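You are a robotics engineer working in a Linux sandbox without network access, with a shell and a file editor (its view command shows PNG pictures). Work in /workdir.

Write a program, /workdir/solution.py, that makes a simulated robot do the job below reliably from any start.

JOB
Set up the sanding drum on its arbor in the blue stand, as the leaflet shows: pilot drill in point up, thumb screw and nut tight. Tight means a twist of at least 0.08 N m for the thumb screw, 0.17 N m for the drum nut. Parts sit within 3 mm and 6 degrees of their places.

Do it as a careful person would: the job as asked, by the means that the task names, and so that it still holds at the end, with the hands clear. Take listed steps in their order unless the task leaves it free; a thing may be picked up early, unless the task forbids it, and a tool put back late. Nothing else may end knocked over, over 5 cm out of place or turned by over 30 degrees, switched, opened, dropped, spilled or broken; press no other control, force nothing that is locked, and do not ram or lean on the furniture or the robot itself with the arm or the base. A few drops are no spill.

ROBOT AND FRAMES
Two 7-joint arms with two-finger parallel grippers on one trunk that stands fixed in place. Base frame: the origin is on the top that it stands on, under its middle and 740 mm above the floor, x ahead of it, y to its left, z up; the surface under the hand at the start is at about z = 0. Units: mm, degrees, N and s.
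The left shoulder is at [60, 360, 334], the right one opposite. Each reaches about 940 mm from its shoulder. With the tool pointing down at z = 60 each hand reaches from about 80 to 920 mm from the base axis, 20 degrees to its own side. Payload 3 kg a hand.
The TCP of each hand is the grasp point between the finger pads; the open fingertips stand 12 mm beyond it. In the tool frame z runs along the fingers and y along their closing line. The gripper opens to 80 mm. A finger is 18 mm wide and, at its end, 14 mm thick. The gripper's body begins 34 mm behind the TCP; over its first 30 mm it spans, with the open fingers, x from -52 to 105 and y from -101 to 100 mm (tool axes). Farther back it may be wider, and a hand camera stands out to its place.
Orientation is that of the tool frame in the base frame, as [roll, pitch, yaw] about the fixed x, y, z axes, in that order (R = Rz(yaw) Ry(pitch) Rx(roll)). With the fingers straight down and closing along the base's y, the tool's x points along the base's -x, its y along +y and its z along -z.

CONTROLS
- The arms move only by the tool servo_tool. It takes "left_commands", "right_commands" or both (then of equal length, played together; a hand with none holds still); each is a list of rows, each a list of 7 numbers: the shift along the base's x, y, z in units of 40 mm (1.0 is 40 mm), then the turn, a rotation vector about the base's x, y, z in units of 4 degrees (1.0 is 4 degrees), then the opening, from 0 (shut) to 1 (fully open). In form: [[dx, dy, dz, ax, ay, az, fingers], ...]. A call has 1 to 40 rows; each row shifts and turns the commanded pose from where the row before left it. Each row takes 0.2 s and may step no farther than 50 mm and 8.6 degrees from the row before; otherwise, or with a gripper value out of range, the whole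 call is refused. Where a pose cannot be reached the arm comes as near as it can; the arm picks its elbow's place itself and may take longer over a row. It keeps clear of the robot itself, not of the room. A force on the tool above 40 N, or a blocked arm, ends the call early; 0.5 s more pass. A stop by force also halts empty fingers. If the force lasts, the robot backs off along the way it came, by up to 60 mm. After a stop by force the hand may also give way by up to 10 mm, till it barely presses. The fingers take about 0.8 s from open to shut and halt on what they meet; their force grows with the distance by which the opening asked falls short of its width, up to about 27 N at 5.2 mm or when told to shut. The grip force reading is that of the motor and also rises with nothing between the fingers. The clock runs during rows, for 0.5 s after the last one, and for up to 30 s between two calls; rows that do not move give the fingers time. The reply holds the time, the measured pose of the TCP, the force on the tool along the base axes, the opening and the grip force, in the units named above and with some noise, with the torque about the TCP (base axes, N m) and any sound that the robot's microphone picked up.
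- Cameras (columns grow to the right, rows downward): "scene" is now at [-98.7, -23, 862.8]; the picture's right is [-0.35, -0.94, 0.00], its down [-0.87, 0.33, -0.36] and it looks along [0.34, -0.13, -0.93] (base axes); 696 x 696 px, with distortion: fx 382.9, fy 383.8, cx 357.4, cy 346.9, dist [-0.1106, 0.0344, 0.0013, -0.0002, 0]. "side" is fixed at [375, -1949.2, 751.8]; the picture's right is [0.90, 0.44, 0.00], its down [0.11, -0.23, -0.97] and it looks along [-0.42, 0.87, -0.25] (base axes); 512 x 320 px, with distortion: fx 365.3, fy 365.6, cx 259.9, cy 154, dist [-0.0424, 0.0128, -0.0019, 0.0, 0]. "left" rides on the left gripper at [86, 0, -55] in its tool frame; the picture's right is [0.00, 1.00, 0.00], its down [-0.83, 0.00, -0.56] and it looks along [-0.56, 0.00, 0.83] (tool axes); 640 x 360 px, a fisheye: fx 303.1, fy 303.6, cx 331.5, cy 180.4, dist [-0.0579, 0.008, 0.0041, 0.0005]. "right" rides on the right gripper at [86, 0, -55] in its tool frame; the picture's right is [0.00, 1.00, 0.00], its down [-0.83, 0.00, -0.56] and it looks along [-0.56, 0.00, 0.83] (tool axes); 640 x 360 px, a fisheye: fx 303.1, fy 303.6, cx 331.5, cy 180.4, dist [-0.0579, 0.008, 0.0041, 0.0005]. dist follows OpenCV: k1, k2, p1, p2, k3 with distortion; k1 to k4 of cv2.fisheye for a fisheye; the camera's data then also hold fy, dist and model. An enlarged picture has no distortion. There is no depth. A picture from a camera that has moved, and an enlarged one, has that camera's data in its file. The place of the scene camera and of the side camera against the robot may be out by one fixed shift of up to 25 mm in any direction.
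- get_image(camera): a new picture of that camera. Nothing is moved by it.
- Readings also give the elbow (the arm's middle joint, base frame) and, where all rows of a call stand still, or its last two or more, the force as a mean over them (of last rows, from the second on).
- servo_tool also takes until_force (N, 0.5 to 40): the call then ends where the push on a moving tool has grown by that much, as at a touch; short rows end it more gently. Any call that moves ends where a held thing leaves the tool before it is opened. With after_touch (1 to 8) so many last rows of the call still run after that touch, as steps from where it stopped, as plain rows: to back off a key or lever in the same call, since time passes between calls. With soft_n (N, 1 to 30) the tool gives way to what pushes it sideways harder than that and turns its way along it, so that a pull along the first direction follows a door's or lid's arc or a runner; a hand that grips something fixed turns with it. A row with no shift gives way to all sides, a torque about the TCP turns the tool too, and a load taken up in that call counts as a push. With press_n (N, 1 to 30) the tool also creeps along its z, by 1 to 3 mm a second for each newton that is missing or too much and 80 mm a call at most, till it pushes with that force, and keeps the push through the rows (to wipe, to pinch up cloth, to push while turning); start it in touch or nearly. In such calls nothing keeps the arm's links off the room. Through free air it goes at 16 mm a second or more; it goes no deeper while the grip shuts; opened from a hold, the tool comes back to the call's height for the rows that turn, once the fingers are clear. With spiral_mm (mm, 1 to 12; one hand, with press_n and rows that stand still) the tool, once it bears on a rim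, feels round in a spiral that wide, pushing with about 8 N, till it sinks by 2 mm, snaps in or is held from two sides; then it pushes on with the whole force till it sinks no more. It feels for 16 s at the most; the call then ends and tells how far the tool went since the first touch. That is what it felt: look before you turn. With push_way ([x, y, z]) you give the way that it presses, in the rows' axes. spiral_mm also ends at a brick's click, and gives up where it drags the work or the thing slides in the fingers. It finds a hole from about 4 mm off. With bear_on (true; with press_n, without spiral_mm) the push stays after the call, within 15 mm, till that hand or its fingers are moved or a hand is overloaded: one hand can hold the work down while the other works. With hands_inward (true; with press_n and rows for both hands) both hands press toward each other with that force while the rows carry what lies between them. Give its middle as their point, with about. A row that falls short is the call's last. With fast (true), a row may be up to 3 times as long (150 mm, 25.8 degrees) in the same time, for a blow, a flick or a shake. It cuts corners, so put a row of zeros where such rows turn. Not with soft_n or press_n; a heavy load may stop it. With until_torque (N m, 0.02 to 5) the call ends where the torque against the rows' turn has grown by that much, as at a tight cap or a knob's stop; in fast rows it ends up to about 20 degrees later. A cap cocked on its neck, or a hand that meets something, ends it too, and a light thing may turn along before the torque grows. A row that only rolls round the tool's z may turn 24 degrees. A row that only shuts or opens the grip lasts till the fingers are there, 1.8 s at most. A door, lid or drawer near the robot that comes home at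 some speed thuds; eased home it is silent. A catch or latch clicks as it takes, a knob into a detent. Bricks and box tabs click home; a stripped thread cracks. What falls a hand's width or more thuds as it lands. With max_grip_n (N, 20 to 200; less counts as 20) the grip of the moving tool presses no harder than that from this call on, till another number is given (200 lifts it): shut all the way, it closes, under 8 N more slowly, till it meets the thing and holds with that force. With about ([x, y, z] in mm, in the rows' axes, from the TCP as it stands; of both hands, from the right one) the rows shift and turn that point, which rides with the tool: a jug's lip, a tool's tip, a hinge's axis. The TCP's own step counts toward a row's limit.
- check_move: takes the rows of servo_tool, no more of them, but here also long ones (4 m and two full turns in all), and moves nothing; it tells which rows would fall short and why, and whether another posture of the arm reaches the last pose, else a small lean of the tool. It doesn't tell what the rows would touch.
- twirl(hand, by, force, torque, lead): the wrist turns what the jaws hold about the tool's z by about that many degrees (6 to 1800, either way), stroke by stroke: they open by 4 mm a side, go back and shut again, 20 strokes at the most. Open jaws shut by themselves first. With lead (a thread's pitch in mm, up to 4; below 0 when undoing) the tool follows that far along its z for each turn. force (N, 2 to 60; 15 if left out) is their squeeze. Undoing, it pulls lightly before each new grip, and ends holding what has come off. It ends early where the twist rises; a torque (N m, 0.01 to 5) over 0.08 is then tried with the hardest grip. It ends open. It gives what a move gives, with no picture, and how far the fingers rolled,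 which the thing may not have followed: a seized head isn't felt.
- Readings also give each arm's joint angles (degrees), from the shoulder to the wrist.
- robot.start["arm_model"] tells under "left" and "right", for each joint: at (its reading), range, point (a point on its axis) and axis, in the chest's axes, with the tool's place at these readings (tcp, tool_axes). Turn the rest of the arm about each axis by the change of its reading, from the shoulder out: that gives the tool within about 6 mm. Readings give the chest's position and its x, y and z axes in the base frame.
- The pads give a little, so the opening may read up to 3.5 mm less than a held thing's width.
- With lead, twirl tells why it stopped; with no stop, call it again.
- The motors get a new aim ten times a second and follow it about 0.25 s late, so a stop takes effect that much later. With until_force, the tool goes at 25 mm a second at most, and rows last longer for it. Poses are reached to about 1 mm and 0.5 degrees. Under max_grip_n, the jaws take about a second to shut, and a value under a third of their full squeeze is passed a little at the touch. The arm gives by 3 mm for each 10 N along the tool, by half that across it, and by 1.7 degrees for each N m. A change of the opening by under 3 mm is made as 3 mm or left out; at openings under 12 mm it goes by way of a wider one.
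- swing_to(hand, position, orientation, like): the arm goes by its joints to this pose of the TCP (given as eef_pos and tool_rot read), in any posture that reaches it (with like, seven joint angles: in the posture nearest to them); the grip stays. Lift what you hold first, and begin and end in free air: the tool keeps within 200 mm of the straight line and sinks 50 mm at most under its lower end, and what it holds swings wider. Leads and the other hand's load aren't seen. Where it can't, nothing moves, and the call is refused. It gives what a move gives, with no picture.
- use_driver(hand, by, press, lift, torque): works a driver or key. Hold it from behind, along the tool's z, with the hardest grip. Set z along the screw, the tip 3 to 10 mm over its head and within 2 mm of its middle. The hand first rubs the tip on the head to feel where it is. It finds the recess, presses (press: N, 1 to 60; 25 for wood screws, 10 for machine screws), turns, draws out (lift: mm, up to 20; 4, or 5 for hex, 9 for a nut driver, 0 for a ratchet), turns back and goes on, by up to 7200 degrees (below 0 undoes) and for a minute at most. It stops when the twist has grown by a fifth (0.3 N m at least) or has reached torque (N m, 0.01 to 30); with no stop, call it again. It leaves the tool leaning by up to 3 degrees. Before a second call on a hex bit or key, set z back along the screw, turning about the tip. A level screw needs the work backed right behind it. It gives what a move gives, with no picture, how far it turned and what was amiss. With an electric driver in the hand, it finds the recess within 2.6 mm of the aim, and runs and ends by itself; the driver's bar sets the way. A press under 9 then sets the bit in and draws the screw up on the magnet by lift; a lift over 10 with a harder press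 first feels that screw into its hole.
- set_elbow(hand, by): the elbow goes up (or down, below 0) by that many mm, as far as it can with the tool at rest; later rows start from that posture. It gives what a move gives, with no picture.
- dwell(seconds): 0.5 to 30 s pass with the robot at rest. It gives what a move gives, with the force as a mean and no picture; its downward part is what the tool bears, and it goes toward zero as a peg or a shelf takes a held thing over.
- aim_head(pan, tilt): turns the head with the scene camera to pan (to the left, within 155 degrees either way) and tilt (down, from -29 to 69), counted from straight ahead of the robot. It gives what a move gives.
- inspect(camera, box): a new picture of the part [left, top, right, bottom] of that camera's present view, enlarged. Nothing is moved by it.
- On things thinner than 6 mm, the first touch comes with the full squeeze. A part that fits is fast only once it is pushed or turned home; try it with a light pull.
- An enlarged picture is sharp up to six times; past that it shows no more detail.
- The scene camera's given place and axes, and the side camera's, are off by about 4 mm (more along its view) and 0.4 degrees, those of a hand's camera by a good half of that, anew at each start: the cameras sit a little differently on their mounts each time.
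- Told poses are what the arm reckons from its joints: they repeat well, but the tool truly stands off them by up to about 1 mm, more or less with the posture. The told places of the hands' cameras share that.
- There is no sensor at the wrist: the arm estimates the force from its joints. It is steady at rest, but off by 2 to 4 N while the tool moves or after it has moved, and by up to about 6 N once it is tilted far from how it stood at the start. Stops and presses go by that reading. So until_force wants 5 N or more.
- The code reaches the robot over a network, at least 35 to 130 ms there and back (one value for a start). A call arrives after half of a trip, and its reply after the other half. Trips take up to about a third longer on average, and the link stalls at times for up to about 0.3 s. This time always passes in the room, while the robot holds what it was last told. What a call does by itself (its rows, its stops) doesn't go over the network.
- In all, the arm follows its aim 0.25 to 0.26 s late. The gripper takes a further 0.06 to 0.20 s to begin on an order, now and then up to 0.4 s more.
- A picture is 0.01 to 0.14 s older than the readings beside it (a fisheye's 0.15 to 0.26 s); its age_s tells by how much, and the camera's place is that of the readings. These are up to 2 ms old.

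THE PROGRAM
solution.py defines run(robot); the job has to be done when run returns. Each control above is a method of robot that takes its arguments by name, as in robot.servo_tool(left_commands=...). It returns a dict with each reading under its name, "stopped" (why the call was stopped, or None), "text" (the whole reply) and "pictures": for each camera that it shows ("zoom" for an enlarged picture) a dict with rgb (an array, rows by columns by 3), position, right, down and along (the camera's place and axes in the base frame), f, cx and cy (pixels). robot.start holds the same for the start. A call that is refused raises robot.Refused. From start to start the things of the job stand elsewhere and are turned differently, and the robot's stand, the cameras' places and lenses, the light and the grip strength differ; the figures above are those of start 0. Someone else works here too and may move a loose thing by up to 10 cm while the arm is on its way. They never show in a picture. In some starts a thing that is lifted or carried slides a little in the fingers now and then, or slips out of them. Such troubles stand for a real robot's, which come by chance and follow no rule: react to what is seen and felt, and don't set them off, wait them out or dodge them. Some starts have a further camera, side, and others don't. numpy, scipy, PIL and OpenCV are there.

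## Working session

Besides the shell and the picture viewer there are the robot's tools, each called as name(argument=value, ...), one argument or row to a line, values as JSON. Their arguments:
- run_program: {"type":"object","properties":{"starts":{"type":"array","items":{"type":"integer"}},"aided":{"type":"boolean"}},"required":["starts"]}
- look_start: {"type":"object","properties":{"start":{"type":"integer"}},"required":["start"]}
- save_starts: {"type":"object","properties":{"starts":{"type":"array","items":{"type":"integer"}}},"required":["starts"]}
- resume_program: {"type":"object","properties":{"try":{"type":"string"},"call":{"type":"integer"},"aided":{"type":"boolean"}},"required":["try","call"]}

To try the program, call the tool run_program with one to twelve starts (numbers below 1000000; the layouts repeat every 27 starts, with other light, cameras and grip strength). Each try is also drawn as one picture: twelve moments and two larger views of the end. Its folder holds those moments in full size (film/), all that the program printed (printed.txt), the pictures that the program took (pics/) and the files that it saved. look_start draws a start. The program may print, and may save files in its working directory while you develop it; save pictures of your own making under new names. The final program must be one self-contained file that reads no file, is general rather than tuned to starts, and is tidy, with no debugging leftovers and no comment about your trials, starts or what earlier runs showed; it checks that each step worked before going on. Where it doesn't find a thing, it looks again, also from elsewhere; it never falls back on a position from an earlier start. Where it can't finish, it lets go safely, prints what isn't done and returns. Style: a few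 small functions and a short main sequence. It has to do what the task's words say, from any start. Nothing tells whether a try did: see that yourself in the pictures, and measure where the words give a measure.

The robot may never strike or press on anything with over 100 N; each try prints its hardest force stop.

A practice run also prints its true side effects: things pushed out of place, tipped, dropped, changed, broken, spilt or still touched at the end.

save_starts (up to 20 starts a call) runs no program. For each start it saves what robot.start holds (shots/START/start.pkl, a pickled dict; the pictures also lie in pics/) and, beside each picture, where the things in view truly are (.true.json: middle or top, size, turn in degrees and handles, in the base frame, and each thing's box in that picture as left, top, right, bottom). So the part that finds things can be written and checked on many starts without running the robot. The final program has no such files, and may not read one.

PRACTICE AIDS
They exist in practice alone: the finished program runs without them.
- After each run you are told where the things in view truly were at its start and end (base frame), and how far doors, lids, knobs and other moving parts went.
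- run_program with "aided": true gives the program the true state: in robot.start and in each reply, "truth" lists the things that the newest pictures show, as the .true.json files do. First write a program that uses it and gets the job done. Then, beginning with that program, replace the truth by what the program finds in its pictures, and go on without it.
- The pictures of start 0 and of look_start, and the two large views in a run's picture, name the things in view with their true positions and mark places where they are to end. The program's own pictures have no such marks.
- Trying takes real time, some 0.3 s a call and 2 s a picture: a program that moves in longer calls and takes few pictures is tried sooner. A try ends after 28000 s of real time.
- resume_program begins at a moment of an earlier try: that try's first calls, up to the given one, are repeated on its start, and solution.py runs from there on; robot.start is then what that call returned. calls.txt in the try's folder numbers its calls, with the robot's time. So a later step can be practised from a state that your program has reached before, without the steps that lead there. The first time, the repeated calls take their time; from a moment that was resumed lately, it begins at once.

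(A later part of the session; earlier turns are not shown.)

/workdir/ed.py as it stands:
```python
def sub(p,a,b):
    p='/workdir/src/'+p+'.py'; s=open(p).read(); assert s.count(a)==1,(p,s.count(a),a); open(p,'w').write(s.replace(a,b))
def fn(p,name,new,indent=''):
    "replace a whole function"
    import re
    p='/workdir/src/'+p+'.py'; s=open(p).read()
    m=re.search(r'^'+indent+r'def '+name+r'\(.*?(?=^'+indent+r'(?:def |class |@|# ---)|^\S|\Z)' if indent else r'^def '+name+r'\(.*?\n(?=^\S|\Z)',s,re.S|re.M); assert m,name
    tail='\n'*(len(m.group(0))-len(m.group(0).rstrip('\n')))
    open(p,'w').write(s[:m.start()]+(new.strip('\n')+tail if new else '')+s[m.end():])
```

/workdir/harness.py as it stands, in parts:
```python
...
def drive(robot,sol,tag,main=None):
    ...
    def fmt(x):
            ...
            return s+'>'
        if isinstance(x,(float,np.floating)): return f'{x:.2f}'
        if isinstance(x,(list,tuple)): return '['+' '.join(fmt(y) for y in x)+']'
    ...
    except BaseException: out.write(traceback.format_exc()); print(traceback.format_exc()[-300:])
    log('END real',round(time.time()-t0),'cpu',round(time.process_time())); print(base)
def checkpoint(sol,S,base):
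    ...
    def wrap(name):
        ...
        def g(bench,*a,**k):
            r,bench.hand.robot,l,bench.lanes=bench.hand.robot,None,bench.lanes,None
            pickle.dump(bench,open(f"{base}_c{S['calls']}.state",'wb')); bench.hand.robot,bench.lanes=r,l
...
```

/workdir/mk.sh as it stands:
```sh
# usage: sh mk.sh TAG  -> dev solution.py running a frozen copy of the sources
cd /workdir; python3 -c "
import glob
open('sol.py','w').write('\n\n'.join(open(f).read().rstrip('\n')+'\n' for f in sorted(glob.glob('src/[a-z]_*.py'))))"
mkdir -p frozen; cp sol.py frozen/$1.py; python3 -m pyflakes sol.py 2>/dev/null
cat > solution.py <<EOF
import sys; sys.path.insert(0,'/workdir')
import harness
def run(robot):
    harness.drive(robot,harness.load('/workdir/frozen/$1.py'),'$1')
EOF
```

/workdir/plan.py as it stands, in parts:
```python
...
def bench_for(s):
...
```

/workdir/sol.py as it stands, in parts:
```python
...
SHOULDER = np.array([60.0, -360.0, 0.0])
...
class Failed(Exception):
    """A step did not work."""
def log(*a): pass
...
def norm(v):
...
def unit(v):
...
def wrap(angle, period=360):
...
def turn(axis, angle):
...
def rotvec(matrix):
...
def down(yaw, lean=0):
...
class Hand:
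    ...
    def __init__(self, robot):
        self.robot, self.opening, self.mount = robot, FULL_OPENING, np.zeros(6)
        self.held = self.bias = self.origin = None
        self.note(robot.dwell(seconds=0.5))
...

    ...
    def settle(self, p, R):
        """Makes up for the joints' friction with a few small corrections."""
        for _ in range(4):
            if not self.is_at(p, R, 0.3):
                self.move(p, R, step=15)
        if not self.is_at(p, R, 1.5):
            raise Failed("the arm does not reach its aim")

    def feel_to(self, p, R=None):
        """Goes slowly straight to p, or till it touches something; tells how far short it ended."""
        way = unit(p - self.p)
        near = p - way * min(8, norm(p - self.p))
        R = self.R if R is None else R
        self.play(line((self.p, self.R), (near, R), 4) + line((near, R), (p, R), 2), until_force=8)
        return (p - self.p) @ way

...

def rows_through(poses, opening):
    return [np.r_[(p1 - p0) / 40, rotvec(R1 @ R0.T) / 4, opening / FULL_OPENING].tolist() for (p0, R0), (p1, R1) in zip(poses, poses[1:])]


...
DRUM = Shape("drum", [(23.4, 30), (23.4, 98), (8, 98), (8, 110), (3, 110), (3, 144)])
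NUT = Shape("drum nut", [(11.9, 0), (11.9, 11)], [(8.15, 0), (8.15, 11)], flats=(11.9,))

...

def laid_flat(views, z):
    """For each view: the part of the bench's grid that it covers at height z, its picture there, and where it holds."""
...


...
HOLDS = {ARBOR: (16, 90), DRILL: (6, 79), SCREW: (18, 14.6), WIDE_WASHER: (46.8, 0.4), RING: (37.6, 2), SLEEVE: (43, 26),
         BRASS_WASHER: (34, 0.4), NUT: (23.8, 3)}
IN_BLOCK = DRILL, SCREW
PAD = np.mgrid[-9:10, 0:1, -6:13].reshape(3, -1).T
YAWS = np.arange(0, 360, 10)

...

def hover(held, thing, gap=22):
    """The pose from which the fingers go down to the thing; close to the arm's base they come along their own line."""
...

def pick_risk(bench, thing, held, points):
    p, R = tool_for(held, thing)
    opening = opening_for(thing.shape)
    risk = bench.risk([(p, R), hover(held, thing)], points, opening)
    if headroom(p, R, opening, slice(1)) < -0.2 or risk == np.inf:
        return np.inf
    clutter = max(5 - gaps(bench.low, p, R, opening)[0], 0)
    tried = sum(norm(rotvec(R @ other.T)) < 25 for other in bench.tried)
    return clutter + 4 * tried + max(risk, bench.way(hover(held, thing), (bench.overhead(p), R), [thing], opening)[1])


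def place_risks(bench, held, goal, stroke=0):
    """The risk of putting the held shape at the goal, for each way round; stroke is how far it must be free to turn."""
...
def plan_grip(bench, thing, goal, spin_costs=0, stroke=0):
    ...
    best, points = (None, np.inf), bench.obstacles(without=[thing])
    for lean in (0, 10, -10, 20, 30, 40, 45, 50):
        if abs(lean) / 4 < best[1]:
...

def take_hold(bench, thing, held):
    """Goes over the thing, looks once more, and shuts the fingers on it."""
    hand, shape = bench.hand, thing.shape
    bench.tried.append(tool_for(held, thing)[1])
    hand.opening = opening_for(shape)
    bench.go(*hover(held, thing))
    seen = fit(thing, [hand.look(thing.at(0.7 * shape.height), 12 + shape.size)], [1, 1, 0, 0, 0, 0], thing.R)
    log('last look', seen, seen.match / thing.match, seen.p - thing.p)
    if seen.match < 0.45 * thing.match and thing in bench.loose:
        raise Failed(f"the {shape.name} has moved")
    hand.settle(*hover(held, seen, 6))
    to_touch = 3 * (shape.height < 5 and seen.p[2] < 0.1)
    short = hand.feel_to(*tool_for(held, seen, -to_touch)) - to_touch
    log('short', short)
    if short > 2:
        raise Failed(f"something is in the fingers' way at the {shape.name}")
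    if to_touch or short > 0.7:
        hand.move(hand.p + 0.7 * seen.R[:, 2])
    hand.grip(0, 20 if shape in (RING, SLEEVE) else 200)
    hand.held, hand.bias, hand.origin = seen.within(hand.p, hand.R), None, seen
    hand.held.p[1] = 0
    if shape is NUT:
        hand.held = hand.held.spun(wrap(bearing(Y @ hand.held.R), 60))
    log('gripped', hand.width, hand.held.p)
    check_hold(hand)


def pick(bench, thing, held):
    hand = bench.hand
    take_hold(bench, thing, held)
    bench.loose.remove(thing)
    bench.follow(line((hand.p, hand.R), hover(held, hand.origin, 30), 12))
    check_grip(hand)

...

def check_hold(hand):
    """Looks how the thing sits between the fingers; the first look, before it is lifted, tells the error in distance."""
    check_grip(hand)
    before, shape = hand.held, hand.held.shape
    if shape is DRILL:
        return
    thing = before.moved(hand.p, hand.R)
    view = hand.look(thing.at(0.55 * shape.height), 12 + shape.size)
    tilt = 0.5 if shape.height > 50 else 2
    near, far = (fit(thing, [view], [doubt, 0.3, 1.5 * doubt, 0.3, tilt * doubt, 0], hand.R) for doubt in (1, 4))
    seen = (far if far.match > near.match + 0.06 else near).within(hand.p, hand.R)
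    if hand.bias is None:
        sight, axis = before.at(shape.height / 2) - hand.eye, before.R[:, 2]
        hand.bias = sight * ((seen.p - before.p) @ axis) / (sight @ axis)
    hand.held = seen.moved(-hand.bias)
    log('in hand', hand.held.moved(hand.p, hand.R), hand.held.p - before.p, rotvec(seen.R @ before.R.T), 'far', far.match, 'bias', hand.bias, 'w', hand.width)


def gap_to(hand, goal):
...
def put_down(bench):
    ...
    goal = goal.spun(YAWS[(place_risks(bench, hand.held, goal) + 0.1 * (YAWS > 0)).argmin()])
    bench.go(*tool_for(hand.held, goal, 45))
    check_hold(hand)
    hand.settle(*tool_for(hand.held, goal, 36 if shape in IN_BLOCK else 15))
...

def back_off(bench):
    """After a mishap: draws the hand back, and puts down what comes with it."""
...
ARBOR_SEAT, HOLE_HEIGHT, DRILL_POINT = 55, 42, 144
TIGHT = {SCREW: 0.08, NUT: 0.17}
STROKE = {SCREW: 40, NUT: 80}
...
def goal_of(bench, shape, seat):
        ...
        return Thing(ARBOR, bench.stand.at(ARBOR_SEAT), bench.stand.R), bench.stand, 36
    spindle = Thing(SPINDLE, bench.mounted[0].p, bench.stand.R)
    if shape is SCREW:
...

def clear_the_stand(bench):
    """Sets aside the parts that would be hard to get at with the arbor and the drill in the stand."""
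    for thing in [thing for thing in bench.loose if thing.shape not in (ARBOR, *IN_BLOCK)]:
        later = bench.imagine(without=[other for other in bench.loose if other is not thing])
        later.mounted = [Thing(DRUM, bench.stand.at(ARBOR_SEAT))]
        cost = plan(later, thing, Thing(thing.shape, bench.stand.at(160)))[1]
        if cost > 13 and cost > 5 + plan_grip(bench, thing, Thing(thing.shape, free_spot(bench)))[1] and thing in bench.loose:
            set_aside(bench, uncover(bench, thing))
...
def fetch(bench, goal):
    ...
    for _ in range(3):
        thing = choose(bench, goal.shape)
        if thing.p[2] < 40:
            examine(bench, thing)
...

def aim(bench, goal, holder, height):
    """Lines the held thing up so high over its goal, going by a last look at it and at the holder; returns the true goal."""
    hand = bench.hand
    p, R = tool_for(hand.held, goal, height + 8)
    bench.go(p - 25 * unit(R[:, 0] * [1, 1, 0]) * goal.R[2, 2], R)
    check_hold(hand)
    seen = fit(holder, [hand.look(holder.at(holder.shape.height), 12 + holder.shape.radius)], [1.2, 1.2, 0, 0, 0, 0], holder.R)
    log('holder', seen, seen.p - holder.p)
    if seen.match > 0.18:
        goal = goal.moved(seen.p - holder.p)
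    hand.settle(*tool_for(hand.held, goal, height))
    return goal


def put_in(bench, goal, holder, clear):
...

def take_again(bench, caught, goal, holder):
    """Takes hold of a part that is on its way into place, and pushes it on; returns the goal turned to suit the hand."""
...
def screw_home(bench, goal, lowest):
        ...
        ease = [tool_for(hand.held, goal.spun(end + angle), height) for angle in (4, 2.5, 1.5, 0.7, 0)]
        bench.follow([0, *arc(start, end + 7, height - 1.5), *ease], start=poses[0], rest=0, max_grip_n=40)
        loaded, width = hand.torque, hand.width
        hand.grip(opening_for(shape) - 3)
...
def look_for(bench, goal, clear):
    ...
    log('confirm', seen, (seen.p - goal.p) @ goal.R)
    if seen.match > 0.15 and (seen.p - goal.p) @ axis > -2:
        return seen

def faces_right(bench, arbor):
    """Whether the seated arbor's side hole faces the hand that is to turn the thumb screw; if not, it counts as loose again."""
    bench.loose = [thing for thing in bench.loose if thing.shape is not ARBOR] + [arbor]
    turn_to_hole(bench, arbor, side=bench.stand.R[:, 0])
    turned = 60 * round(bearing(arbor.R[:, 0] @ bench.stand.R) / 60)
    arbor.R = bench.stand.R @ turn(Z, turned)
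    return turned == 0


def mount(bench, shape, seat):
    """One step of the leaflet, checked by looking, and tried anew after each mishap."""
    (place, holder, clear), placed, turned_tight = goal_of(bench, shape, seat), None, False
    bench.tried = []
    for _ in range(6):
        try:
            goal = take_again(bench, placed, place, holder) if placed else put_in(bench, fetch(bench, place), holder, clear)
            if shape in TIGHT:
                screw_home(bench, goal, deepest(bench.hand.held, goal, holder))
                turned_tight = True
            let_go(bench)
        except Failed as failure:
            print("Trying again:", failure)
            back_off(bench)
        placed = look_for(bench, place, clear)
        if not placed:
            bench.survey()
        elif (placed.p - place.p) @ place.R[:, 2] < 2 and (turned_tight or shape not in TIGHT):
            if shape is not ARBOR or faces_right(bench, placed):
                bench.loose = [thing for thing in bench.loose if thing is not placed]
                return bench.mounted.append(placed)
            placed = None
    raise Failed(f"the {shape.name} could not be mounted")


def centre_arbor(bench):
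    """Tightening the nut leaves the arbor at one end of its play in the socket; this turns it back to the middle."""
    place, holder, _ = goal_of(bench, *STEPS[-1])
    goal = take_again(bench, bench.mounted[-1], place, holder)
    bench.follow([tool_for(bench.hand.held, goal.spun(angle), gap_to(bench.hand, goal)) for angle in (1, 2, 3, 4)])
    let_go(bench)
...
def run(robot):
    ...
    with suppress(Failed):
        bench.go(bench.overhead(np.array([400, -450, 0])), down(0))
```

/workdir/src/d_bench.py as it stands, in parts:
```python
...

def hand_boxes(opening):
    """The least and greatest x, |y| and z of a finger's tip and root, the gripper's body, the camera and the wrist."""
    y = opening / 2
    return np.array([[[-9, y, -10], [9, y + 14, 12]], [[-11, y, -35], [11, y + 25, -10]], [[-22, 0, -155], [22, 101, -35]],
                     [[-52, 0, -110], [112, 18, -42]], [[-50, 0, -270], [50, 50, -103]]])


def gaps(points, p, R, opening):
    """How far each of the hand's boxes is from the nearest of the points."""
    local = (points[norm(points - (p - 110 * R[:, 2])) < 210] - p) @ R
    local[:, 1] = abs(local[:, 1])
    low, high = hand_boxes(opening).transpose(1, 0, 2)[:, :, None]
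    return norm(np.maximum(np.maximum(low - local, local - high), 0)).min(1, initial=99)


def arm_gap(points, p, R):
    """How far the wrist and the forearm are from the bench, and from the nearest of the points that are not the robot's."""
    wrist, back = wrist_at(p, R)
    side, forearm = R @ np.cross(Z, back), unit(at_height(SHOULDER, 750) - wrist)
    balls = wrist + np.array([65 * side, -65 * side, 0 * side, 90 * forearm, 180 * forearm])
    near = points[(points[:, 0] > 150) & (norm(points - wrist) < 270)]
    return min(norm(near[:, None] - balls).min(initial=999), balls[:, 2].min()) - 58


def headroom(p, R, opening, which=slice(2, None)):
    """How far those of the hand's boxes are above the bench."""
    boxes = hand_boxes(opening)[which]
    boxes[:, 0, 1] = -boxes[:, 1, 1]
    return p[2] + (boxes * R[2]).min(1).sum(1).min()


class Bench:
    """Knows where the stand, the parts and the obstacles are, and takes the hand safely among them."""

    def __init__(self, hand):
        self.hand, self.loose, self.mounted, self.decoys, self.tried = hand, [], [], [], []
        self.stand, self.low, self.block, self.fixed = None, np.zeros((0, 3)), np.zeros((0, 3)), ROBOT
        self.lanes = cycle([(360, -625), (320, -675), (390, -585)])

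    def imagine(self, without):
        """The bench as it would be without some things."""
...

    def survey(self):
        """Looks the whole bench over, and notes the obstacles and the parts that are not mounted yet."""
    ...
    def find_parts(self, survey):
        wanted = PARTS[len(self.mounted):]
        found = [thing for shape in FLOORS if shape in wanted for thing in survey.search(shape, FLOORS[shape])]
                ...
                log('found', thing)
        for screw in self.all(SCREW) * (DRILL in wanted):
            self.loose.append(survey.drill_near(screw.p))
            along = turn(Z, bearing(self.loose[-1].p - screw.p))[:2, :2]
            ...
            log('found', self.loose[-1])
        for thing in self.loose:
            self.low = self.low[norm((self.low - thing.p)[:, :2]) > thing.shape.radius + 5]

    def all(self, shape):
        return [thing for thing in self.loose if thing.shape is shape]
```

View /workdir/v/a.png

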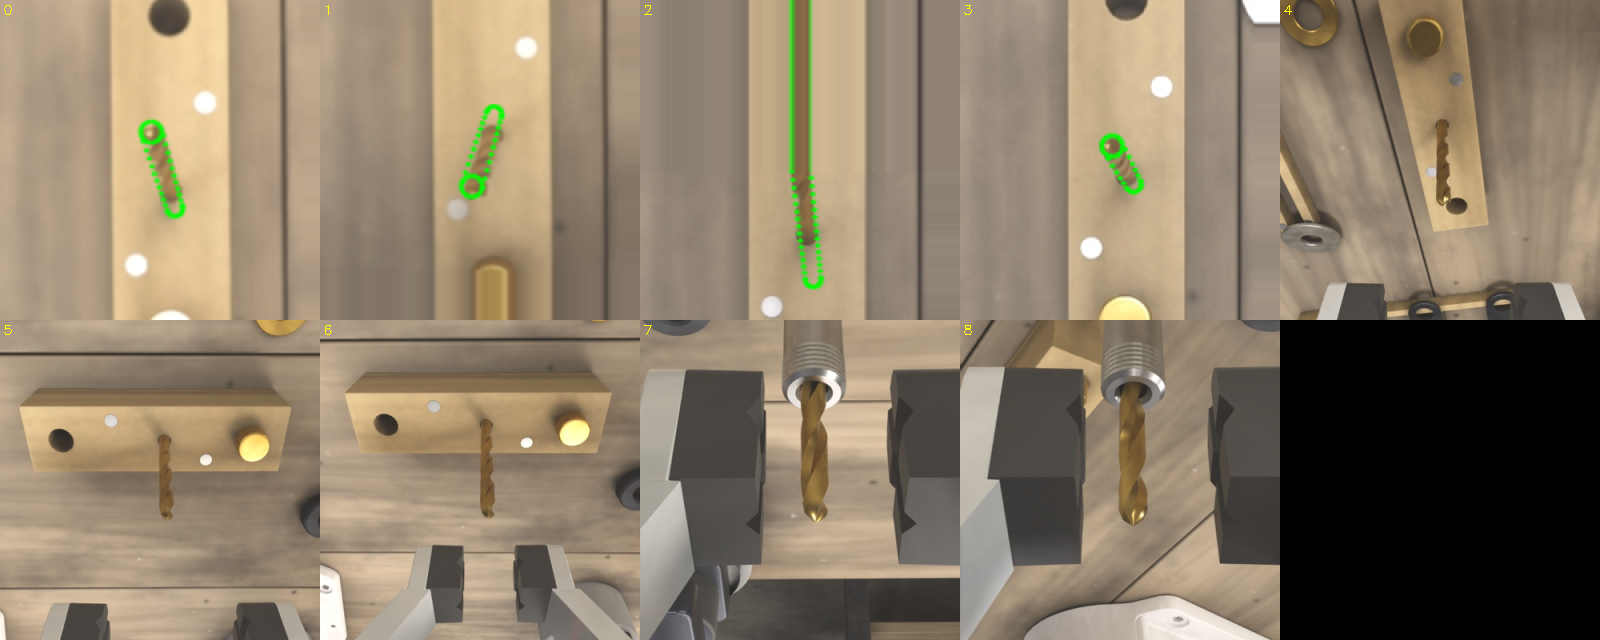

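```bash
cd /workdir && cat > /tmp/e3.py <<'EOF'
import sys; sys.path.insert(0,'/workdir')
from ed import *
fn('c_survey','drill_near','','    ')
sub('c_survey','def laid_flat(','''def drill_near(point, views):
    """The upright rod that shows best within a hand's width of the point."""
    places = point[:2] + np.mgrid[-70:71:1.0, -70:71:1.0].reshape(2, -1).T
    contrast = np.prod([rod_contrast(places, range(40, 105, 4), view) for view in views], 0)
    log('rod', np.sqrt(contrast.max()), np.sqrt(contrast[norm(places - places[contrast.argmax()]) > 10].max()))
    return refit(Thing(DRILL, at_height(places[contrast.argmax()], DRILL_IN_BLOCK)), views)


def laid_flat(''')
s=open('/workdir/src/d_bench.py').read()
a,b=s.index('def hand_boxes'),s.index('    def survey(self)')
s=s[:a]+'''def hand_boxes(opening):
    """The least and greatest x, |y| and z of a finger's tip and root, the gripper's body, the camera and the wrist."""
    y = opening / 2
    return np.array([[[-9, y, -10], [9, y + 14, 12]], [[-11, y, -35], [11, y + 25, -10]], [[-22, 0, -155], [22, 101, -35]],
                     [[-52, 0, -110], [112, 18, -42]], [[-50, 0, -270], [50, 50, -103]]])


def gaps(points, p, R, boxes):
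    """How far each of the hand's boxes is from the nearest of the points."""
    local = (points[norm(points - (p - 110 * R[:, 2])) < 210] - p) @ R
    local[:, 1] = abs(local[:, 1])
    low, high = boxes.transpose(1, 0, 2)[:, :, None]
    return norm(np.maximum(np.maximum(low - local, local - high), 0)).min(1, initial=99)


def arm_gap(points, wrist, forearm, R):
    """How far the wrist and the forearm are from the bench, and from the nearest of the points that are not the robot's."""
    side = unit(np.cross(forearm, R[:, 2]))
    balls = wrist + np.array([65 * side, -65 * side, 0 * side, -90 * forearm, -180 * forearm])
    near = points[(points[:, 0] > 150) & (norm(points - wrist) < 270)]
    return min(norm(near[:, None] - balls).min(initial=999), balls[:, 2].min()) - 58


def headroom(p, R, boxes):
    """How far those of the hand's boxes are above the bench."""
    return p[2] + np.minimum(boxes[:, :, ::2] * R[2, ::2], np.inf).min(1).sum(1).__sub__(boxes[:, 1, 1] * abs(R[2, 1])).min()


def risk(poses, points, opening, passing=False):
    """Nought for poses that are easy to reach and well clear of the points, infinite for impossible ones.

    At work the fingers may come close to things; in passing they have to keep well away, and have nothing between them."""
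    boxes, worst, roll = hand_boxes(opening), 0, None
    boxes[:2, 0, 1] *= not passing
    for p, R in poses:
        wrist, forearm, joints = posture(p, R)
        if strain(joints) == np.inf or passing and headroom(p, R, boxes) < 40 or roll and abs(joints[6] - roll) > 180:
            return np.inf
        room = min(*gaps(points, p, R, boxes) + np.array([8, 8, 0, 0, 0]) * (not passing), headroom(p, R, boxes[2:]) + 5,
                   arm_gap(points, wrist, forearm, R))
        if room < 8.5:
            return np.inf
        worst, roll = max(worst, strain(joints) + max(25 - room, 0) / 3), joints[6] * passing
    return worst


def safer_way(start, end, points, opening, step=40):
    """The corners of the safer of the way round the upper corner and the straight one, and its risk."""
    corner = (at_height(start[0], end[0][2]), start[1]) if end[0][2] > start[0][2] else (at_height(end[0], start[0][2]), end[1])
    ways = [start, corner, end], [start, end]
    risks = [risk(through(way, step), points, opening) for way in ways]
    best = int(risks[1] + 0.5 < risks[0])
    return ways[best], risks[best]


class Bench:
    """Knows where the stand, the parts and the obstacles are, and takes the hand safely among them.

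    A part is loose, then placed (let go at its goal, but not checked yet), and then mounted."""

    def __init__(self, hand):
        self.hand, self.loose, self.placed, self.mounted, self.decoys, self.tried = hand, [], None, [], [], []
        self.stand, self.low, self.block, self.fixed = None, np.zeros((0, 3)), np.zeros((0, 3)), ROBOT
        self.lanes, self.latest = cycle([(360, -625), (320, -675), (390, -585)]), []

    def imagine(self, without):
        """The bench as it would be without some things."""
        other = copy(self)
        other.loose, other.mounted = ([thing for thing in things if thing not in without] for things in (self.loose, self.mounted))
        other.stand, other.placed = (None if thing in without else thing for thing in (self.stand, self.placed))
        return other

    def assembly(self):
        return [thing for thing in (self.stand, *self.mounted, self.placed) if thing]

    def obstacles(self, without=()):
        things = self.assembly() + self.loose
        return np.concatenate([self.fixed, self.block] + [thing.skin() for thing in things if thing not in without])

    def go(self, p, R):
        """Takes the hand to a pose: directly where that is wide open, else high over everything."""
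        hand, points = self.hand, self.obstacles()
        way, width = [(hand.p, hand.R), (p, R)], max(hand.width, hand.opening)
        if headroom(p, R, hand_boxes(width)[2:]) < 5:
            raise Failed("the hand would touch the bench")
        if hand.held or risk(through(way, 13), points, width, passing=True) > 3.7:
            self.follow(through(safer_way(way[0], self.overhead(*way[0]), points, hand.width, 13)[0]), rest=0)
            self.cross(*self.overhead(p, R))
            way = safer_way((hand.p, hand.R), (p, R), points, hand.width, 13)[0]
        self.follow(through(way))
        if not hand.is_at(p, R, 4):
            log('short', hand.p - p, rotvec(R @ hand.R.T), posture(p, R)[2])
            raise Failed("the arm does not reach its aim")

    def cross(self, p, R):
        """Swings the arm into an easy posture at a pose overhead; where it finds no way, it goes by stages."""
        hand = self.hand
        for stages in ([], [], [0.5], [0, 0.33, 0.67, 1]):
            rolls = [posture(*pose)[2][6] for pose in ((hand.p, hand.R), (p, R))]
            spots = [self.overhead(hand.p + share * (p - hand.p), down(0))[0] + 50 * Z for share in stages]
            poses = [(spot, down(bearing(spot - SHOULDER) - np.interp(share, (0, 1), rolls))) for spot, share in zip(spots, stages)]
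            try:
                for pose in (*poses, (p, R)):
                    if stopped := hand.note(swing(hand.robot, "right", *pose, posture(*pose)[2])):
                        raise Failed(stopped)
                return
            except hand.robot.Refused:
                log('REFUSED', stages, hand.p, p, posture(p, R)[2])
                with suppress(hand.robot.Refused):
                    hand.note(hand.robot.set_elbow(hand="right", by=200))
        raise Failed("the arm finds no way to its aim")

    def overhead(self, p, R):
        """A pose high over the bench, near the given one, that is easy to reach."""
        outward = np.array([max(p[0], 220), p[1], 0]) - SHOULDER
        height = 295 + (max(self.hand.held.p[2] - 15, 0) if self.hand.held else 0)
        spots = [at_height(SHOULDER + unit(outward) * (np.clip(norm(outward), 300, 440) + more), height) for more in range(0, 121, 40)]
        return min(spots, key=lambda spot: strain(posture(spot, R)[2]) // 0.5 if strain(posture(spot, R)[2]) < np.inf else 99), R

    def follow(self, poses, **options):
        if stopped := self.hand.play(poses, **options):
            raise Failed(stopped)

    def view(self, point, radius, others=(), apart=42, slope=58, side=None):
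        """A picture of the point from about that slope, and from that side or one well apart from those of the other views."""
        hand, choices, points = self.hand, [], self.obstacles()
        around = points[norm((points - point)[:, :2]) > max(25, radius - 15)] - point
        around = around[norm(around) < 150]
        for yaw, lean, offset in product(range(0, 360, 20), range(-15, 50, 15), ((0, 0, 95), (0, 0, 150), (0, 0, 220), (-70, 0, 55))):
            R, distance = down(yaw, lean), norm(offset - hand.eye)
            p = point - R @ offset
            sight = unit(p + R @ hand.eye - point)
            nearest = min([apart] + [angle_between(sight, view.origin - point) for view in others])
            hidden = ((around @ sight > 10) & (norm(np.cross(around, sight)) < 12)).any()
            wish = (apart - nearest) / 4 + abs(90 - angle_between(sight, Z) - slope) / 6 + max(distance / 40, radius / 4 - distance / 12)
            wish += 0 if side is None else angle_between(sight * [1, 1, 0], side) / 4
            choices.append((wish + 10 * hidden + norm(rotvec(R @ hand.R.T)) / 90, p, R))
        best, width = (np.inf,), max(hand.width, hand.opening)
        for cost, p, R in sorted(choices, key=lambda choice: choice[0]):
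            cost += 3 * risk([(p, R)], points, width, passing=True) if cost < best[0] else 0
            cost += safer_way((p, R), self.overhead(p, R), points, width)[1] if cost < best[0] else 0
            best = min(best, (cost, p, R), key=lambda choice: choice[0])
        if best[0] == np.inf:
            raise Failed("there is no room to look")
        self.go(*best[1:])
        return hand.look(point, radius)

    def views(self, point, radius, slope=58):
        first = self.view(point, radius, slope=slope)
        self.latest = [first, self.view(point, radius, [first], slope=slope)]
        return self.latest

'''+s[b:]
s=s.replace('''    return p[2] + np.minimum(boxes[:, :, ::2] * R[2, ::2], np.inf).min(1).sum(1).__sub__(boxes[:, 1, 1] * abs(R[2, 1])).min()''',
'''    return p[2] + ((boxes[..., ::2] * R[2, ::2]).min(1).sum(1) - boxes[:, 1, 1] * abs(R[2, 1])).min()''')
s=s.replace("strain(posture(spot, R)[2]) // 0.5 if strain(posture(spot, R)[2]) < np.inf else 99","max(strain(posture(spot, R)[2]), 0.5)")
a,b=s.index('        for screw in self.all(SCREW)'),s.index('    def all(self')
s=s[:a]+'''        for thing in self.loose:
            self.low = self.low[norm((self.low - thing.p)[:, :2]) > thing.shape.radius + 5]
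        for screw in self.all(SCREW) * (DRILL in wanted):
            self.find_drill(screw)

    def find_drill(self, screw):
        """The drill stands in the same block as the thumb screw, and hardly shows from above."""
        around = np.mgrid[-75:76:10, -75:76:10].reshape(2, -1).T
        self.block = columns(screw.p[:2] + around[norm(around) < 75], 112)
        drill = drill_near(screw.p, self.views(at_height(screw.p, 65), 90, slope=50))
        along = turn(Z, bearing(drill.p - screw.p))[:2, :2]
        self.block = columns(drill.p[:2] + np.mgrid[-70:71:5, -20:21:5].reshape(2, -1).T @ along.T, 34)
        self.loose.append(drill)
        log('found', drill)

'''+s[b:]
s=s.replace("wanted = PARTS[len(self.mounted):]","wanted = PARTS[len(self.mounted):]")
open('/workdir/src/d_bench.py','w').write(s)
sub('a_base','def rows_through(','''def through(corners, step=40):
    return [pose for start, end in zip(corners, corners[1:]) for pose in line(start, end, step, min(step / 4, 8))]


def rows_through(''')

# ---- handling
fn('e_handling','pick_risk','''
def pick_risk(bench, thing, held, points):
    p, R = tool_for(held, thing)
    opening, above = opening_for(thing.shape), hover(held, thing)
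    tips, close = hand_boxes(opening)[:1], risk([(p, R), above], points, opening)
    if headroom(p, R, tips) < -0.2 or close == np.inf:
        return np.inf
    clutter = max(5 - gaps(bench.low, p, R, tips)[0], 0)
    tried = sum(norm(rotvec(R @ other.T)) < 25 for other in bench.tried)
    return clutter + 4 * tried + max(close, safer_way(above, bench.overhead(*above), points, opening)[1])
''')
fn('e_handling','place_risks','''
def lookout(held, goal, height):
    """A pose beside the goal from which the camera sees it steeply, past the held thing."""
    p, R = tool_for(held, goal, height)
    aside = max(86 * norm(R[:2, 0]) - 55 * R[2, 0] - 35, 28)
    return p - aside * unit(R[:, 0] * [1, 1, 0]) * goal.R[2, 2], R


def place_risks(bench, held, goal, stroke=0):
    """The risk of putting the held shape at the goal, for each way round; stroke is how far it must be free to turn."""
    points = bench.obstacles(without=bench.assembly() if goal.p[2] > 30 else ())
    risks = [risk([tool_for(held, goal.spun(yaw)), tool_for(held, goal.spun(yaw), 50), lookout(held, goal.spun(yaw), 95)], points,
                  opening_for(held.shape)) for yaw in YAWS]
    return maximum_filter(risks, stroke // 10 + 1, mode="wrap")
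''')
fn('e_handling','take_hold','''
def take_hold(bench, thing, held):
    """Goes over the thing, looks once more, and shuts the fingers on it."""
    hand, shape = bench.hand, thing.shape
    bench.tried.append(tool_for(held, thing)[1])
    hand.opening = opening_for(shape)
    bench.go(*hover(held, thing))
    view = hand.look(thing.at(0.7 * shape.height), 12 + shape.size)
    seen = fit(thing, [view], [1, 1, 0, 0, 0, 0], thing.R)
    log('last look', seen, seen.match / thing.match, seen.p - thing.p)
    if seen.match < 0.45 * thing.match and thing in bench.loose:
        raise Failed(f"the {shape.name} has moved")
    if norm(seen.p - thing.p) < 2:
        seen.p = (seen.p + thing.p) / 2
    hand.settle(*hover(held, seen, 6))
    to_touch = 2 * (shape.height < 5 and seen.p[2] < 0.1)
    for _ in range(2):
        short = hand.feel_to(*tool_for(held, seen, -to_touch)) - to_touch
        log('short', short)
        if short < 2:
            break
    else:
        raise Failed(f"something is in the fingers' way at the {shape.name}")
    if to_touch or short > 0.7:
        hand.move(hand.p + 0.7 * seen.R[:, 2])
    hand.grip(0, 20 if shape in (RING, SLEEVE) else 200)
    hand.held, hand.seen, hand.origin = seen.within(hand.p, hand.R), None, seen
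    hand.held.p[1] = 0
    if shape is NUT:
        hand.held = hand.held.spun(wrap(bearing(Y @ hand.held.R), 60))
    log('gripped', hand.width, hand.held.p)
    check_hold(hand)
''')
fn('e_handling','check_hold','''
def check_hold(hand):
    """Looks how the thing sits between the fingers, and takes in any clear change since the last look."""
    check_grip(hand)
    before, shape = hand.seen or hand.held, hand.held.shape
    thing, middle = before.moved(hand.p, hand.R), 0.5 * shape.height
    view = hand.look(hand.held.moved(hand.p, hand.R).at(middle), 12 + shape.size)
    tilt = 0.5 if shape.height > 50 else 2
    near, far = (fit(thing, [view], [doubt, 0.3, 1.5 * doubt, 0.3, tilt * doubt, 0], hand.R) for doubt in (0.6, 2.5))
    seen = (far if far.match > near.match + 0.06 else near).within(hand.p, hand.R)
    shift, angle = seen.at(middle) - before.at(middle), angle_between(seen.R[:, 2], before.R[:, 2])
    change = max(norm(np.cross(shift, unit(before.at(middle) - hand.eye))) / 0.8, angle / (0.7 + tilt))
    if change > (1 if hand.seen else 2) and shape is not DRILL:
        hand.held = Thing(shape, hand.held.p + seen.p - before.p, seen.R @ before.R.T @ hand.held.R, seen.match)
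    if change > 1 or not hand.seen:
        hand.seen = seen
    log('in hand', hand.held.moved(hand.p, hand.R), 'change', change, shift, angle, near.match, far.match, 'w', hand.width, hand)
''')
sub('a_base','self.held = self.bias = self.origin = None','self.held = self.seen = self.origin = None')
fn('e_handling','back_off','''
def is_threaded(bench):
    """Whether the held thing is round the drill or the spindle, so that lifting it might pull the arbor out of the stand."""
    thing = bench.hand.held.moved(bench.hand.p, bench.hand.R)
    return bool(bench.mounted) and thing.shape not in IN_BLOCK and norm((thing.p - bench.stand.p)[:2]) < 8 and thing.p[2] < 195


def back_off(bench):
    """After a mishap: draws the hand back, and puts down what comes with it."""
    hand = bench.hand
    with suppress(Failed):
        if hand.held:
            check_grip(hand)
            if is_threaded(bench) or hand.feel_to(hand.p + 60 * (hand.R @ hand.held.R)[:, 2]) > 50:
                return let_go(bench)
            bench.placed = None
            return put_down(bench)
    hand.grip(max(hand.width + 10, 30))
    hand.held = None
    hand.feel_to(hand.p + 40 * unit(Z * -hand.R[2, 2] - 0.3 * hand.R[:, 2]))
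''')
sub('e_handling','''    bench.go(*tool_for(hand.held, goal, 45))
''','''    bench.go(*tool_for(hand.held, goal, 45))
''')
sub('e_handling',"BRASS_WASHER: (34, 0.4), NUT: (23.8, 3)}","BRASS_WASHER: (34, 0.4), NUT: (23.8, 3), FINGERTIPS: (13, 0)}")
sub('b_shapes','NUT = Shape(','FINGERTIPS = Shape("fingertips", [(12, 0), (12, 1)])\nNUT = Shape(')
sub('e_handling',"for lean in (0, 10, -10, 20, 30, 40, 45, 50):","for lean in LEANS:")
sub('e_handling',"YAWS = np.arange(0, 360, 10)","YAWS, LEANS = np.arange(0, 360, 10), (0, 10, -10, 20, 30, 40, 45, 50)")

# ---- steps
sub('f_steps','spindle = Thing(SPINDLE, bench.mounted[0].p, bench.stand.R)','spindle = Thing(SPINDLE, at_height(bench.mounted[0].p, ARBOR_SEAT), bench.stand.R)')
fn('f_steps','aim','''
def aim(bench, goal, holder, height):
    """Lines the held thing up so high over its goal, going by a last look at it and at the holder; returns the true goal."""
    hand = bench.hand
    bench.go(*lookout(hand.held, goal, height + 8))
    check_hold(hand)
    seen = fit(holder, [hand.look(holder.at(holder.shape.height), 12 + holder.shape.radius)], [1.2, 1.2, 0, 0, 0, 0], holder.R)
    log('holder', seen, seen.p - holder.p)
    if seen.match > 0.18:
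        goal = goal.moved(seen.p - holder.p)
    hand.move(*tool_for(hand.held, goal, height + 8), rest=0)
    hand.settle(*tool_for(hand.held, goal, height))
    return goal
''')
fn('f_steps','put_in','''
def put_in(bench, place, holder, clear):
    """Fetches a part and slides it to its place, with a new aim if it catches early; returns the goal as the hand sees it."""
    hand, shape, goal = bench.hand, place.shape, fetch(bench, place)
    twists = [sign * angle for angle in range(5, 31, 5) for sign in (1, -1) if shape is ARBOR]
    for _ in range(3):
        aimed = aim(bench, goal, holder, clear)
        bench.placed = place
        if shape in (*STACKED, NUT):
            mouth = tool_for(hand.held, aimed, (shape.height if shape is SLEEVE else holder.at(SPINDLE.height)[2] - goal.p[2]) + 2)
            if hand.feel_to(*mouth) < 2:
                hand.settle(*mouth)
        if slide_in(hand, aimed, deepest(hand.held, aimed, holder), {ARBOR: 4, DRILL: 5, SCREW: 4, NUT: 9}.get(shape, 6), twists):
            return aimed
        if is_threaded(bench):
            break
        hand.feel_to(hand.p + (clear - gap_to(hand, aimed)) * aimed.R[:, 2])
        bench.placed = None
    raise Failed(f"the {shape.name} does not go into its place")


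def press_down(bench, holder):
    """Pushes a part that has caught on the spindle down with both fingertips."""
    hand, goal = bench.hand, Thing(FINGERTIPS, holder.at(90))
    costs = np.array([place_risks(bench, held_at(FINGERTIPS, 0, lean), goal) + abs(lean) / 4 for lean in LEANS])
    lean, yaw = np.unravel_index(costs.argmin(), costs.shape)
    tips, goal = held_at(FINGERTIPS, 0, LEANS[lean]), goal.spun(YAWS[yaw])
    hand.opening = opening_for(FINGERTIPS)
    bench.go(*tool_for(tips, goal, 75))
    hand.settle(*tool_for(tips, goal, 60))
    for force in (8, 20):
        short = hand.feel_to(*tool_for(tips, goal, deepest(tips, goal, holder)), force=force)
        log('pressed', short)
    hand.move(*tool_for(tips, goal, 75), step=15)
''')
sub('a_base','def feel_to(self, p, R=None):','def feel_to(self, p, R=None, force=8):')
sub('a_base','until_force=8)','until_force=force)')
sub('a_base','way = unit(p - self.p)','way = unit(p - self.p + 1e-6)')
fn('f_steps','take_again','''
def take_again(bench, goal, holder):
    """Takes hold of a part that is on its way into place, and pushes it on; returns the goal turned to suit the hand."""
    caught = bench.placed
    height = max((caught.p - goal.p) @ goal.R[:, 2], deepest(held_at(goal.shape, 0, 0), goal, holder))
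    thing = Thing(goal.shape, goal.at(height), goal.R @ turn(Z, bearing(caught.R[:, 0] @ goal.R)), caught.match)
    held, _ = plan_grip(bench.imagine(without=bench.assembly()), thing, thing, np.where(YAWS, np.inf, 0), STROKE.get(goal.shape, 0))
    if not held:
        raise Failed(f"the {goal.shape.name} cannot be gripped again")
    take_hold(bench, thing, held)
    goal = Thing(goal.shape, goal.p, (bench.hand.R @ bench.hand.held.R))
    slide_in(bench.hand, goal, deepest(bench.hand.held, goal, holder), 9)
    return goal
''')
sub('f_steps','''        bench.follow([0, *arc(start, end + 7, height - 1.5), *ease], start=poses[0], rest=0, max_grip_n=40)
''','''        if hand.play([0, *arc(start, end + 7, height - 1.5), *ease], start=poses[0], rest=0, max_grip_n=40):
            hand.grip(opening_for(shape) - 3)
            hand.settle(*poses[0])
            continue
''')
sub('f_steps','seen.match > 0.15 and (seen.p - goal.p) @ axis > -2:','seen.match > 0.18 and (seen.p - goal.p) @ axis > -2.5:')
fn('f_steps','faces_right','''
def faces_right(bench, arbor):
    """Whether the seated arbor's side hole faces the hand that is to turn the thumb screw."""
    turn_to_hole(bench, arbor, side=bench.stand.R[:, 0])
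    turned = 60 * round(bearing(arbor.R[:, 0] @ bench.stand.R) / 60)
    arbor.R = bench.stand.R @ turn(Z, turned)
    return turned == 0


def is_home(thing, place, holder):
    """Whether a part is in its place, or so far down the spindle that the next ones will push it there."""
    sunk = thing.shape in STACKED and thing.at(thing.shape.height)[2] < holder.at(102)[2]
    return sunk or (thing.p - place.p) @ place.R[:, 2] < 2
''')
fn('f_steps','mount','''
def mount(bench, shape, seat):
    """One step of the leaflet, checked by looking, and tried anew after each mishap."""
    place, holder, clear = goal_of(bench, shape, seat)
    bench.tried, lost, tight = [], False, False
    for _ in range(10):
        try:
            if bench.placed:
                bench.placed = look_for(bench, place, clear)
                lost = not bench.placed
            if bench.placed and is_home(bench.placed, place, holder) and (tight or shape not in TIGHT):
                if shape is not ARBOR or faces_right(bench, bench.placed):
                    bench.mounted, bench.placed = [*bench.mounted, bench.placed], None
                    return
                bench.loose, bench.placed = [*bench.loose, bench.placed], None
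            if lost:
                bench.survey()
                lost = False
            if bench.placed and shape in STACKED:
                press_down(bench, holder)
                continue
            goal = take_again(bench, place, holder) if bench.placed else put_in(bench, place, holder, clear)
            tight = shape in TIGHT and screw_home(bench, goal, deepest(bench.hand.held, goal, holder))
            let_go(bench)
        except Failed as failure:
            print("Trying again:", failure)
            back_off(bench)
            lost = not bench.placed
    raise Failed(f"the {shape.name} could not be mounted")
''')
sub('f_steps','''0.3:
            return
''','''0.3:
            return True
''')
sub('f_steps','''    goal = take_again(bench, bench.mounted[-1], place, holder)
''','''    bench.placed = bench.mounted[-1]
    goal = take_again(bench, place, holder)
''')
sub('f_steps',"TIGHT = {","STACKED = WIDE_WASHER, RING, SLEEVE, BRASS_WASHER\nTIGHT = {")
sub('f_steps','''        try:
            clear_the_stand(bench)
        except Failed as failure:
            print("Trying again:", failure)
            back_off(bench)
            bench.survey()
''','''        for _ in range(4):
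            try:
                clear_the_stand(bench)
                break
            except Failed as failure:
                print("Trying again:", failure)
                back_off(bench)
                bench.survey()
''')
sub('f_steps',"bench.go(bench.overhead(np.array([400, -450, 0])), down(0))","bench.go(*bench.overhead(np.array([400, -450, 0]), down(0)))")
EOF
cp -r src src_c1; python3 /tmp/e3.py && cat plan.py && sh mk.sh c2
```

```text
"offline: can every part of every layout be gripped and placed?"
from off import *
import sol
class H: R=down(0); width=80; p=np.array([400,-200,300.]); held=None
def bench_for(s):
    T=devlog.things(s); D={'T':T}; S=tr(D,'pilot drill')[0]*[1,1,0]+[50,-195,0]
    b=Bench(H()); b.stand=Thing(STAND,S,turn(Z,-90))
    cells=np.mgrid[S[0]+110:S[0]+420:15,-800:400:15].reshape(2,-1).T; h=np.zeros(len(cells))
    for t in T:
        if t['name']=='leaflet':
            l=(cells-t['centre'][:2])@turn(Z,t['yaw']+90)[:2,:2]; h=np.maximum(h,np.clip(2*(l[:,0]+96),0,270)*(abs(l[:,1])<215))
    h[cells[:,0]>S[0]+390]=475; cells,h=cells[h>0],h[h>0]
    b.fixed=np.concatenate([ROBOT,columns(cells,h)])
    for t in T:
        for sh in PARTS:
            if t['name']==sh.name:
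                c=np.array(t['centre'],float); b.loose.append(Thing(sh,c-Z*(55 if sh is DRILL else sh.height/2))); 
                if b.loose[-1].p[2]<1.5: b.loose[-1].p[2]=0
                break
    b.block=columns(b.all(DRILL)[0].p[:2]+np.mgrid[-20:21:5,-70:71:5].reshape(2,-1).T,34); return b
if __name__=='__main__':
  for s in map(int,sys.argv[1:]):
    b=bench_for(s); S=b.stand; out=[]; sol.log=lambda *a: out.append(f"{a[1].split()[-1][:2]}{a[2]:.0f}/{a[3] or 0:.0f}")
    A=Thing(ARBOR,S.at(55),S.R)
    def do(sh,goal,**k):
        if not b.all(sh): out.append('--'); return
        t=b.all(sh)[0]; ok=plan_grip(b,t,goal,**k)
        if not ok:
            b0=bench_for(s); t0=min(b0.loose,key=lambda o:norm(o.p-t.p)); out[-1]=out[-1][:2]+f"!{(t.p-S.p)[:2].astype(int)}r{norm((t.p-SHOULDER)[:2]):.0f}>".replace(' ',',')
            plan_grip(b0,t0,Thing(sh,np.array([300.,150,0]) if s not in (0,) else free_spot(b0)))
        b.loose.remove(t)
    do(ARBOR,A); b.mounted.append(A); do(DRILL,Thing(DRILL,A.at(34))); b.mounted.append(Thing(DRILL_END,A.at(37.5)))
    hole=side_hole(A); do(SCREW,Thing(SCREW,hole.at(3),hole.R),stroke=40)
    for sh,seat in STACK: do(sh,Thing(sh,A.at(max(seat,102-HOLDS[sh][1])))); b.mounted.append(Thing(sh,A.at(seat)))
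    do(NUT,Thing(NUT,A.at(100.5)),stroke=80); print(s,S.p[:2],' '.join(out),flush=True)
```

```bash
cd /workdir && cat > /tmp/e4.py <<'EOF'
import sys; sys.path.insert(0,'/workdir')
from ed import *
sub('d_bench',"boxes, worst, roll = hand_boxes(opening), 0, None","boxes, worst = hand_boxes(opening), 0")
sub('d_bench'," or roll and abs(joints[6] - roll) > 180","")
sub('d_bench',"worst, roll = max(worst, strain(joints) + max(25 - room, 0) / 3), joints[6] * passing","worst = max(worst, strain(joints) + max(25 - room, 0) / 3)")
sub('e_handling',"opening, above = opening_for(thing.shape), hover(held, thing)","opening, above = opening_for(thing.shape), hover(held, thing, 42)")
sub('e_handling',"risk([(p, R), above], points, opening)","risk([(p, R), hover(held, thing, 20), above], points, opening)")
sub('e_handling',"""    bench.go(*hover(held, thing))
""","""    bench.go(*hover(held, thing, 42))
    bench.follow(line((hand.p, hand.R), hover(held, thing, 20), 15))
""")
sub('e_handling',"def hover(held, thing, gap=22):","def hover(held, thing, gap):")
sub('e_handling',"hand.held, hand.seen, hand.origin = seen.within(hand.p, hand.R), None, seen","hand.held, hand.seen = seen.within(hand.p, hand.R), None")
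sub('e_handling',"""    bench.loose.remove(thing)
""","""    bench.loose.remove(thing)
    hand.origin = hand.held.moved(hand.p, hand.R)
""")
sub('f_steps','''        thing = choose(bench, goal.shape)
''','''        thing = choose(bench, goal)
''')
fn('f_steps','choose','''
def choose(bench, goal):
    """The loose part for the goal that lies freest; if there is none, it may be under another, or at the goal already."""
    if bench.all(goal.shape):
        return uncover(bench, min(bench.all(goal.shape), key=lambda one: len(covers(bench, one)) - one.match))
    for thing in [thing for thing in bench.loose if thing.shape.height < 5 < thing.p[2]]:
        set_aside(bench, thing)
    bench.decoys, bench.placed = [], goal
    raise Failed(f"no {goal.shape.name} was found")
''')
EOF
python3 /tmp/e4.py; python3 - <<'EOF'
s=open('/workdir/harness.py').read()
s=s.replace("        if isinstance(x,(float,np.floating))","""        if isinstance(x,sol.Hand):
            T=[t for t in S['truth'] if x.held and t['name']==x.held.shape.name]
            if not T: return '-'
            t=min(T,key=lambda t:np.linalg.norm(x.p-t['centre'])); return f"TRUE{((t['centre']-x.p)@x.R).round(1)}"
        if isinstance(x,(float,np.floating))""")
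s=s.replace("r,bench.hand.robot,l,bench.lanes=bench.hand.robot,None,bench.lanes,None","r,bench.hand.robot,l,bench.lanes=bench.hand.robot,None,bench.lanes,None; bench.latest=[]")
s=s.replace("    log('END real'","    if S['truth']: log('FINAL',[f\"{t['name'].split()[-1]}{t['centre']}\" for t in S['truth'] if t['name'].split()[-1] in 'arbor drill screw washer ring sleeve nut'.split()])\n    log('END real'")
open('/workdir/harness.py','w').write(s)
s=open('/workdir/plan.py').read()
s=s[:s.index("if __name__")]+'''if __name__=='__main__':
  for s in map(int,sys.argv[1:]):
    b=bench_for(s); S=b.stand; out=[]; t0=time.time()
    def f(r): return '--' if not r[0] else f"{r[1]:.0f}/{angle_between(r[0].R[:,2],-Z):.0f}"
    A=Thing(ARBOR,S.at(55),S.R)
    for t in b.loose:
        if t.shape is ARBOR: out.append('arb '+f(plan(b,t,A))); continue
        later=b.imagine(without=[o for o in b.loose if o is not t and (t.shape not in IN_BLOCK or o.shape is ARBOR or o.shape is DRILL)])
        later.mounted=[A] if t.shape in IN_BLOCK else [Thing(DRUM,S.at(55))]
        g=goal_of(later,t.shape,34)[0] if t.shape in IN_BLOCK else Thing(t.shape,S.at(160))
        r=plan(later,t,g)
        if r[1]>13 or t.shape in IN_BLOCK:
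            out.append(f"{t.shape.name.split()[-1]} {f(r)}")
            if t.shape not in IN_BLOCK: out[-1]+=f"{(t.p-S.p)[:2].astype(int)}>{f(plan_grip(b,t,Thing(t.shape,free_spot(b))))}"
    print(s,S.p[:2],'; '.join(out),round(time.time()-t0),flush=True)
'''
open('/workdir/plan.py','w').write(s)
EOF
sh mk.sh c2; (python3 plan.py 0 1 2 3 4 5 6 7 8 > o1.txt 2>&1 &  python3 plan.py 9 10 11 12 13 14 15 16 > o2.txt 2>&1; wait); cat o1.txt o2.txt
```

```text
0 [ 355. -135.] arb 1/0; drill 0/0; screw 6/0 11
1 [305. -85.] arb 0/0; drill 0/0; ring 13/40[-119 -115]>9/30; screw 7/0 12
2 [ 355. -135.] arb 1/0; drill 0/0; screw 6/0 11
3 [ 355. -335.] arb 8/30; drill 4/10; ring 14/40[-141   37]>15/40; screw 9/10 12
4 [305. -85.] arb 0/0; drill 0/0; ring 15/45[ -79 -109]>8/20; washer --[-4 44]>15/40; screw 9/10; nut --[80  6]>-- 18
5 [ 355. -135.] arb 1/0; drill 0/0; screw 8/10 9
6 [ 355. -335.] arb 8/30; drill 4/10; ring 16/45[-275 -172]>19/45; sleeve 13/45[-122   48]>13/40; screw 9/10 12
7 [ 255. -185.] arb 6/20; drill 6/20; ring 17/45[ -58 -161]>21/45; washer 13/30[-118  250]>5/0; screw 11/0 10
8 [355. -85.] arb 7/0; drill 0/0; screw 8/10 11
9 [305. -85.] arb 0/0; drill 0/0; ring 13/40[-52 -85]>10/20; screw 8/10; nut 17/40[-92 -18]>10/10 13
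10 [255. -85.] arb 2/0; drill 1/0; ring 13/30[-188   -4]>13/30; sleeve --[-192  -93]>13/50; screw 10/0; nut 18/30[-98  -5]>7/10 16
11 [ 305. -385.] arb 8/30; drill 8/30; screw 15/40 8
12 [305. -85.] arb 1/0; drill 0/0; screw 6/0 9
13 [ 355. -335.] arb 6/10; drill 4/10; ring --[-106   69]>--; screw 11/10; nut 13/10[110 -20]>-- 13
14 [305. -85.] arb 0/0; drill 0/0; ring 19/50[-133 -209]>24/50; screw 7/0; nut 16/40[-127 -135]>13/40 16
15 [ 355. -135.] arb 0/0; drill 0/0; screw 8/10; nut 15/20[-42  78]>8/10 12
16 [355. -85.] arb 0/0; drill 0/0; screw 7/0 10
```

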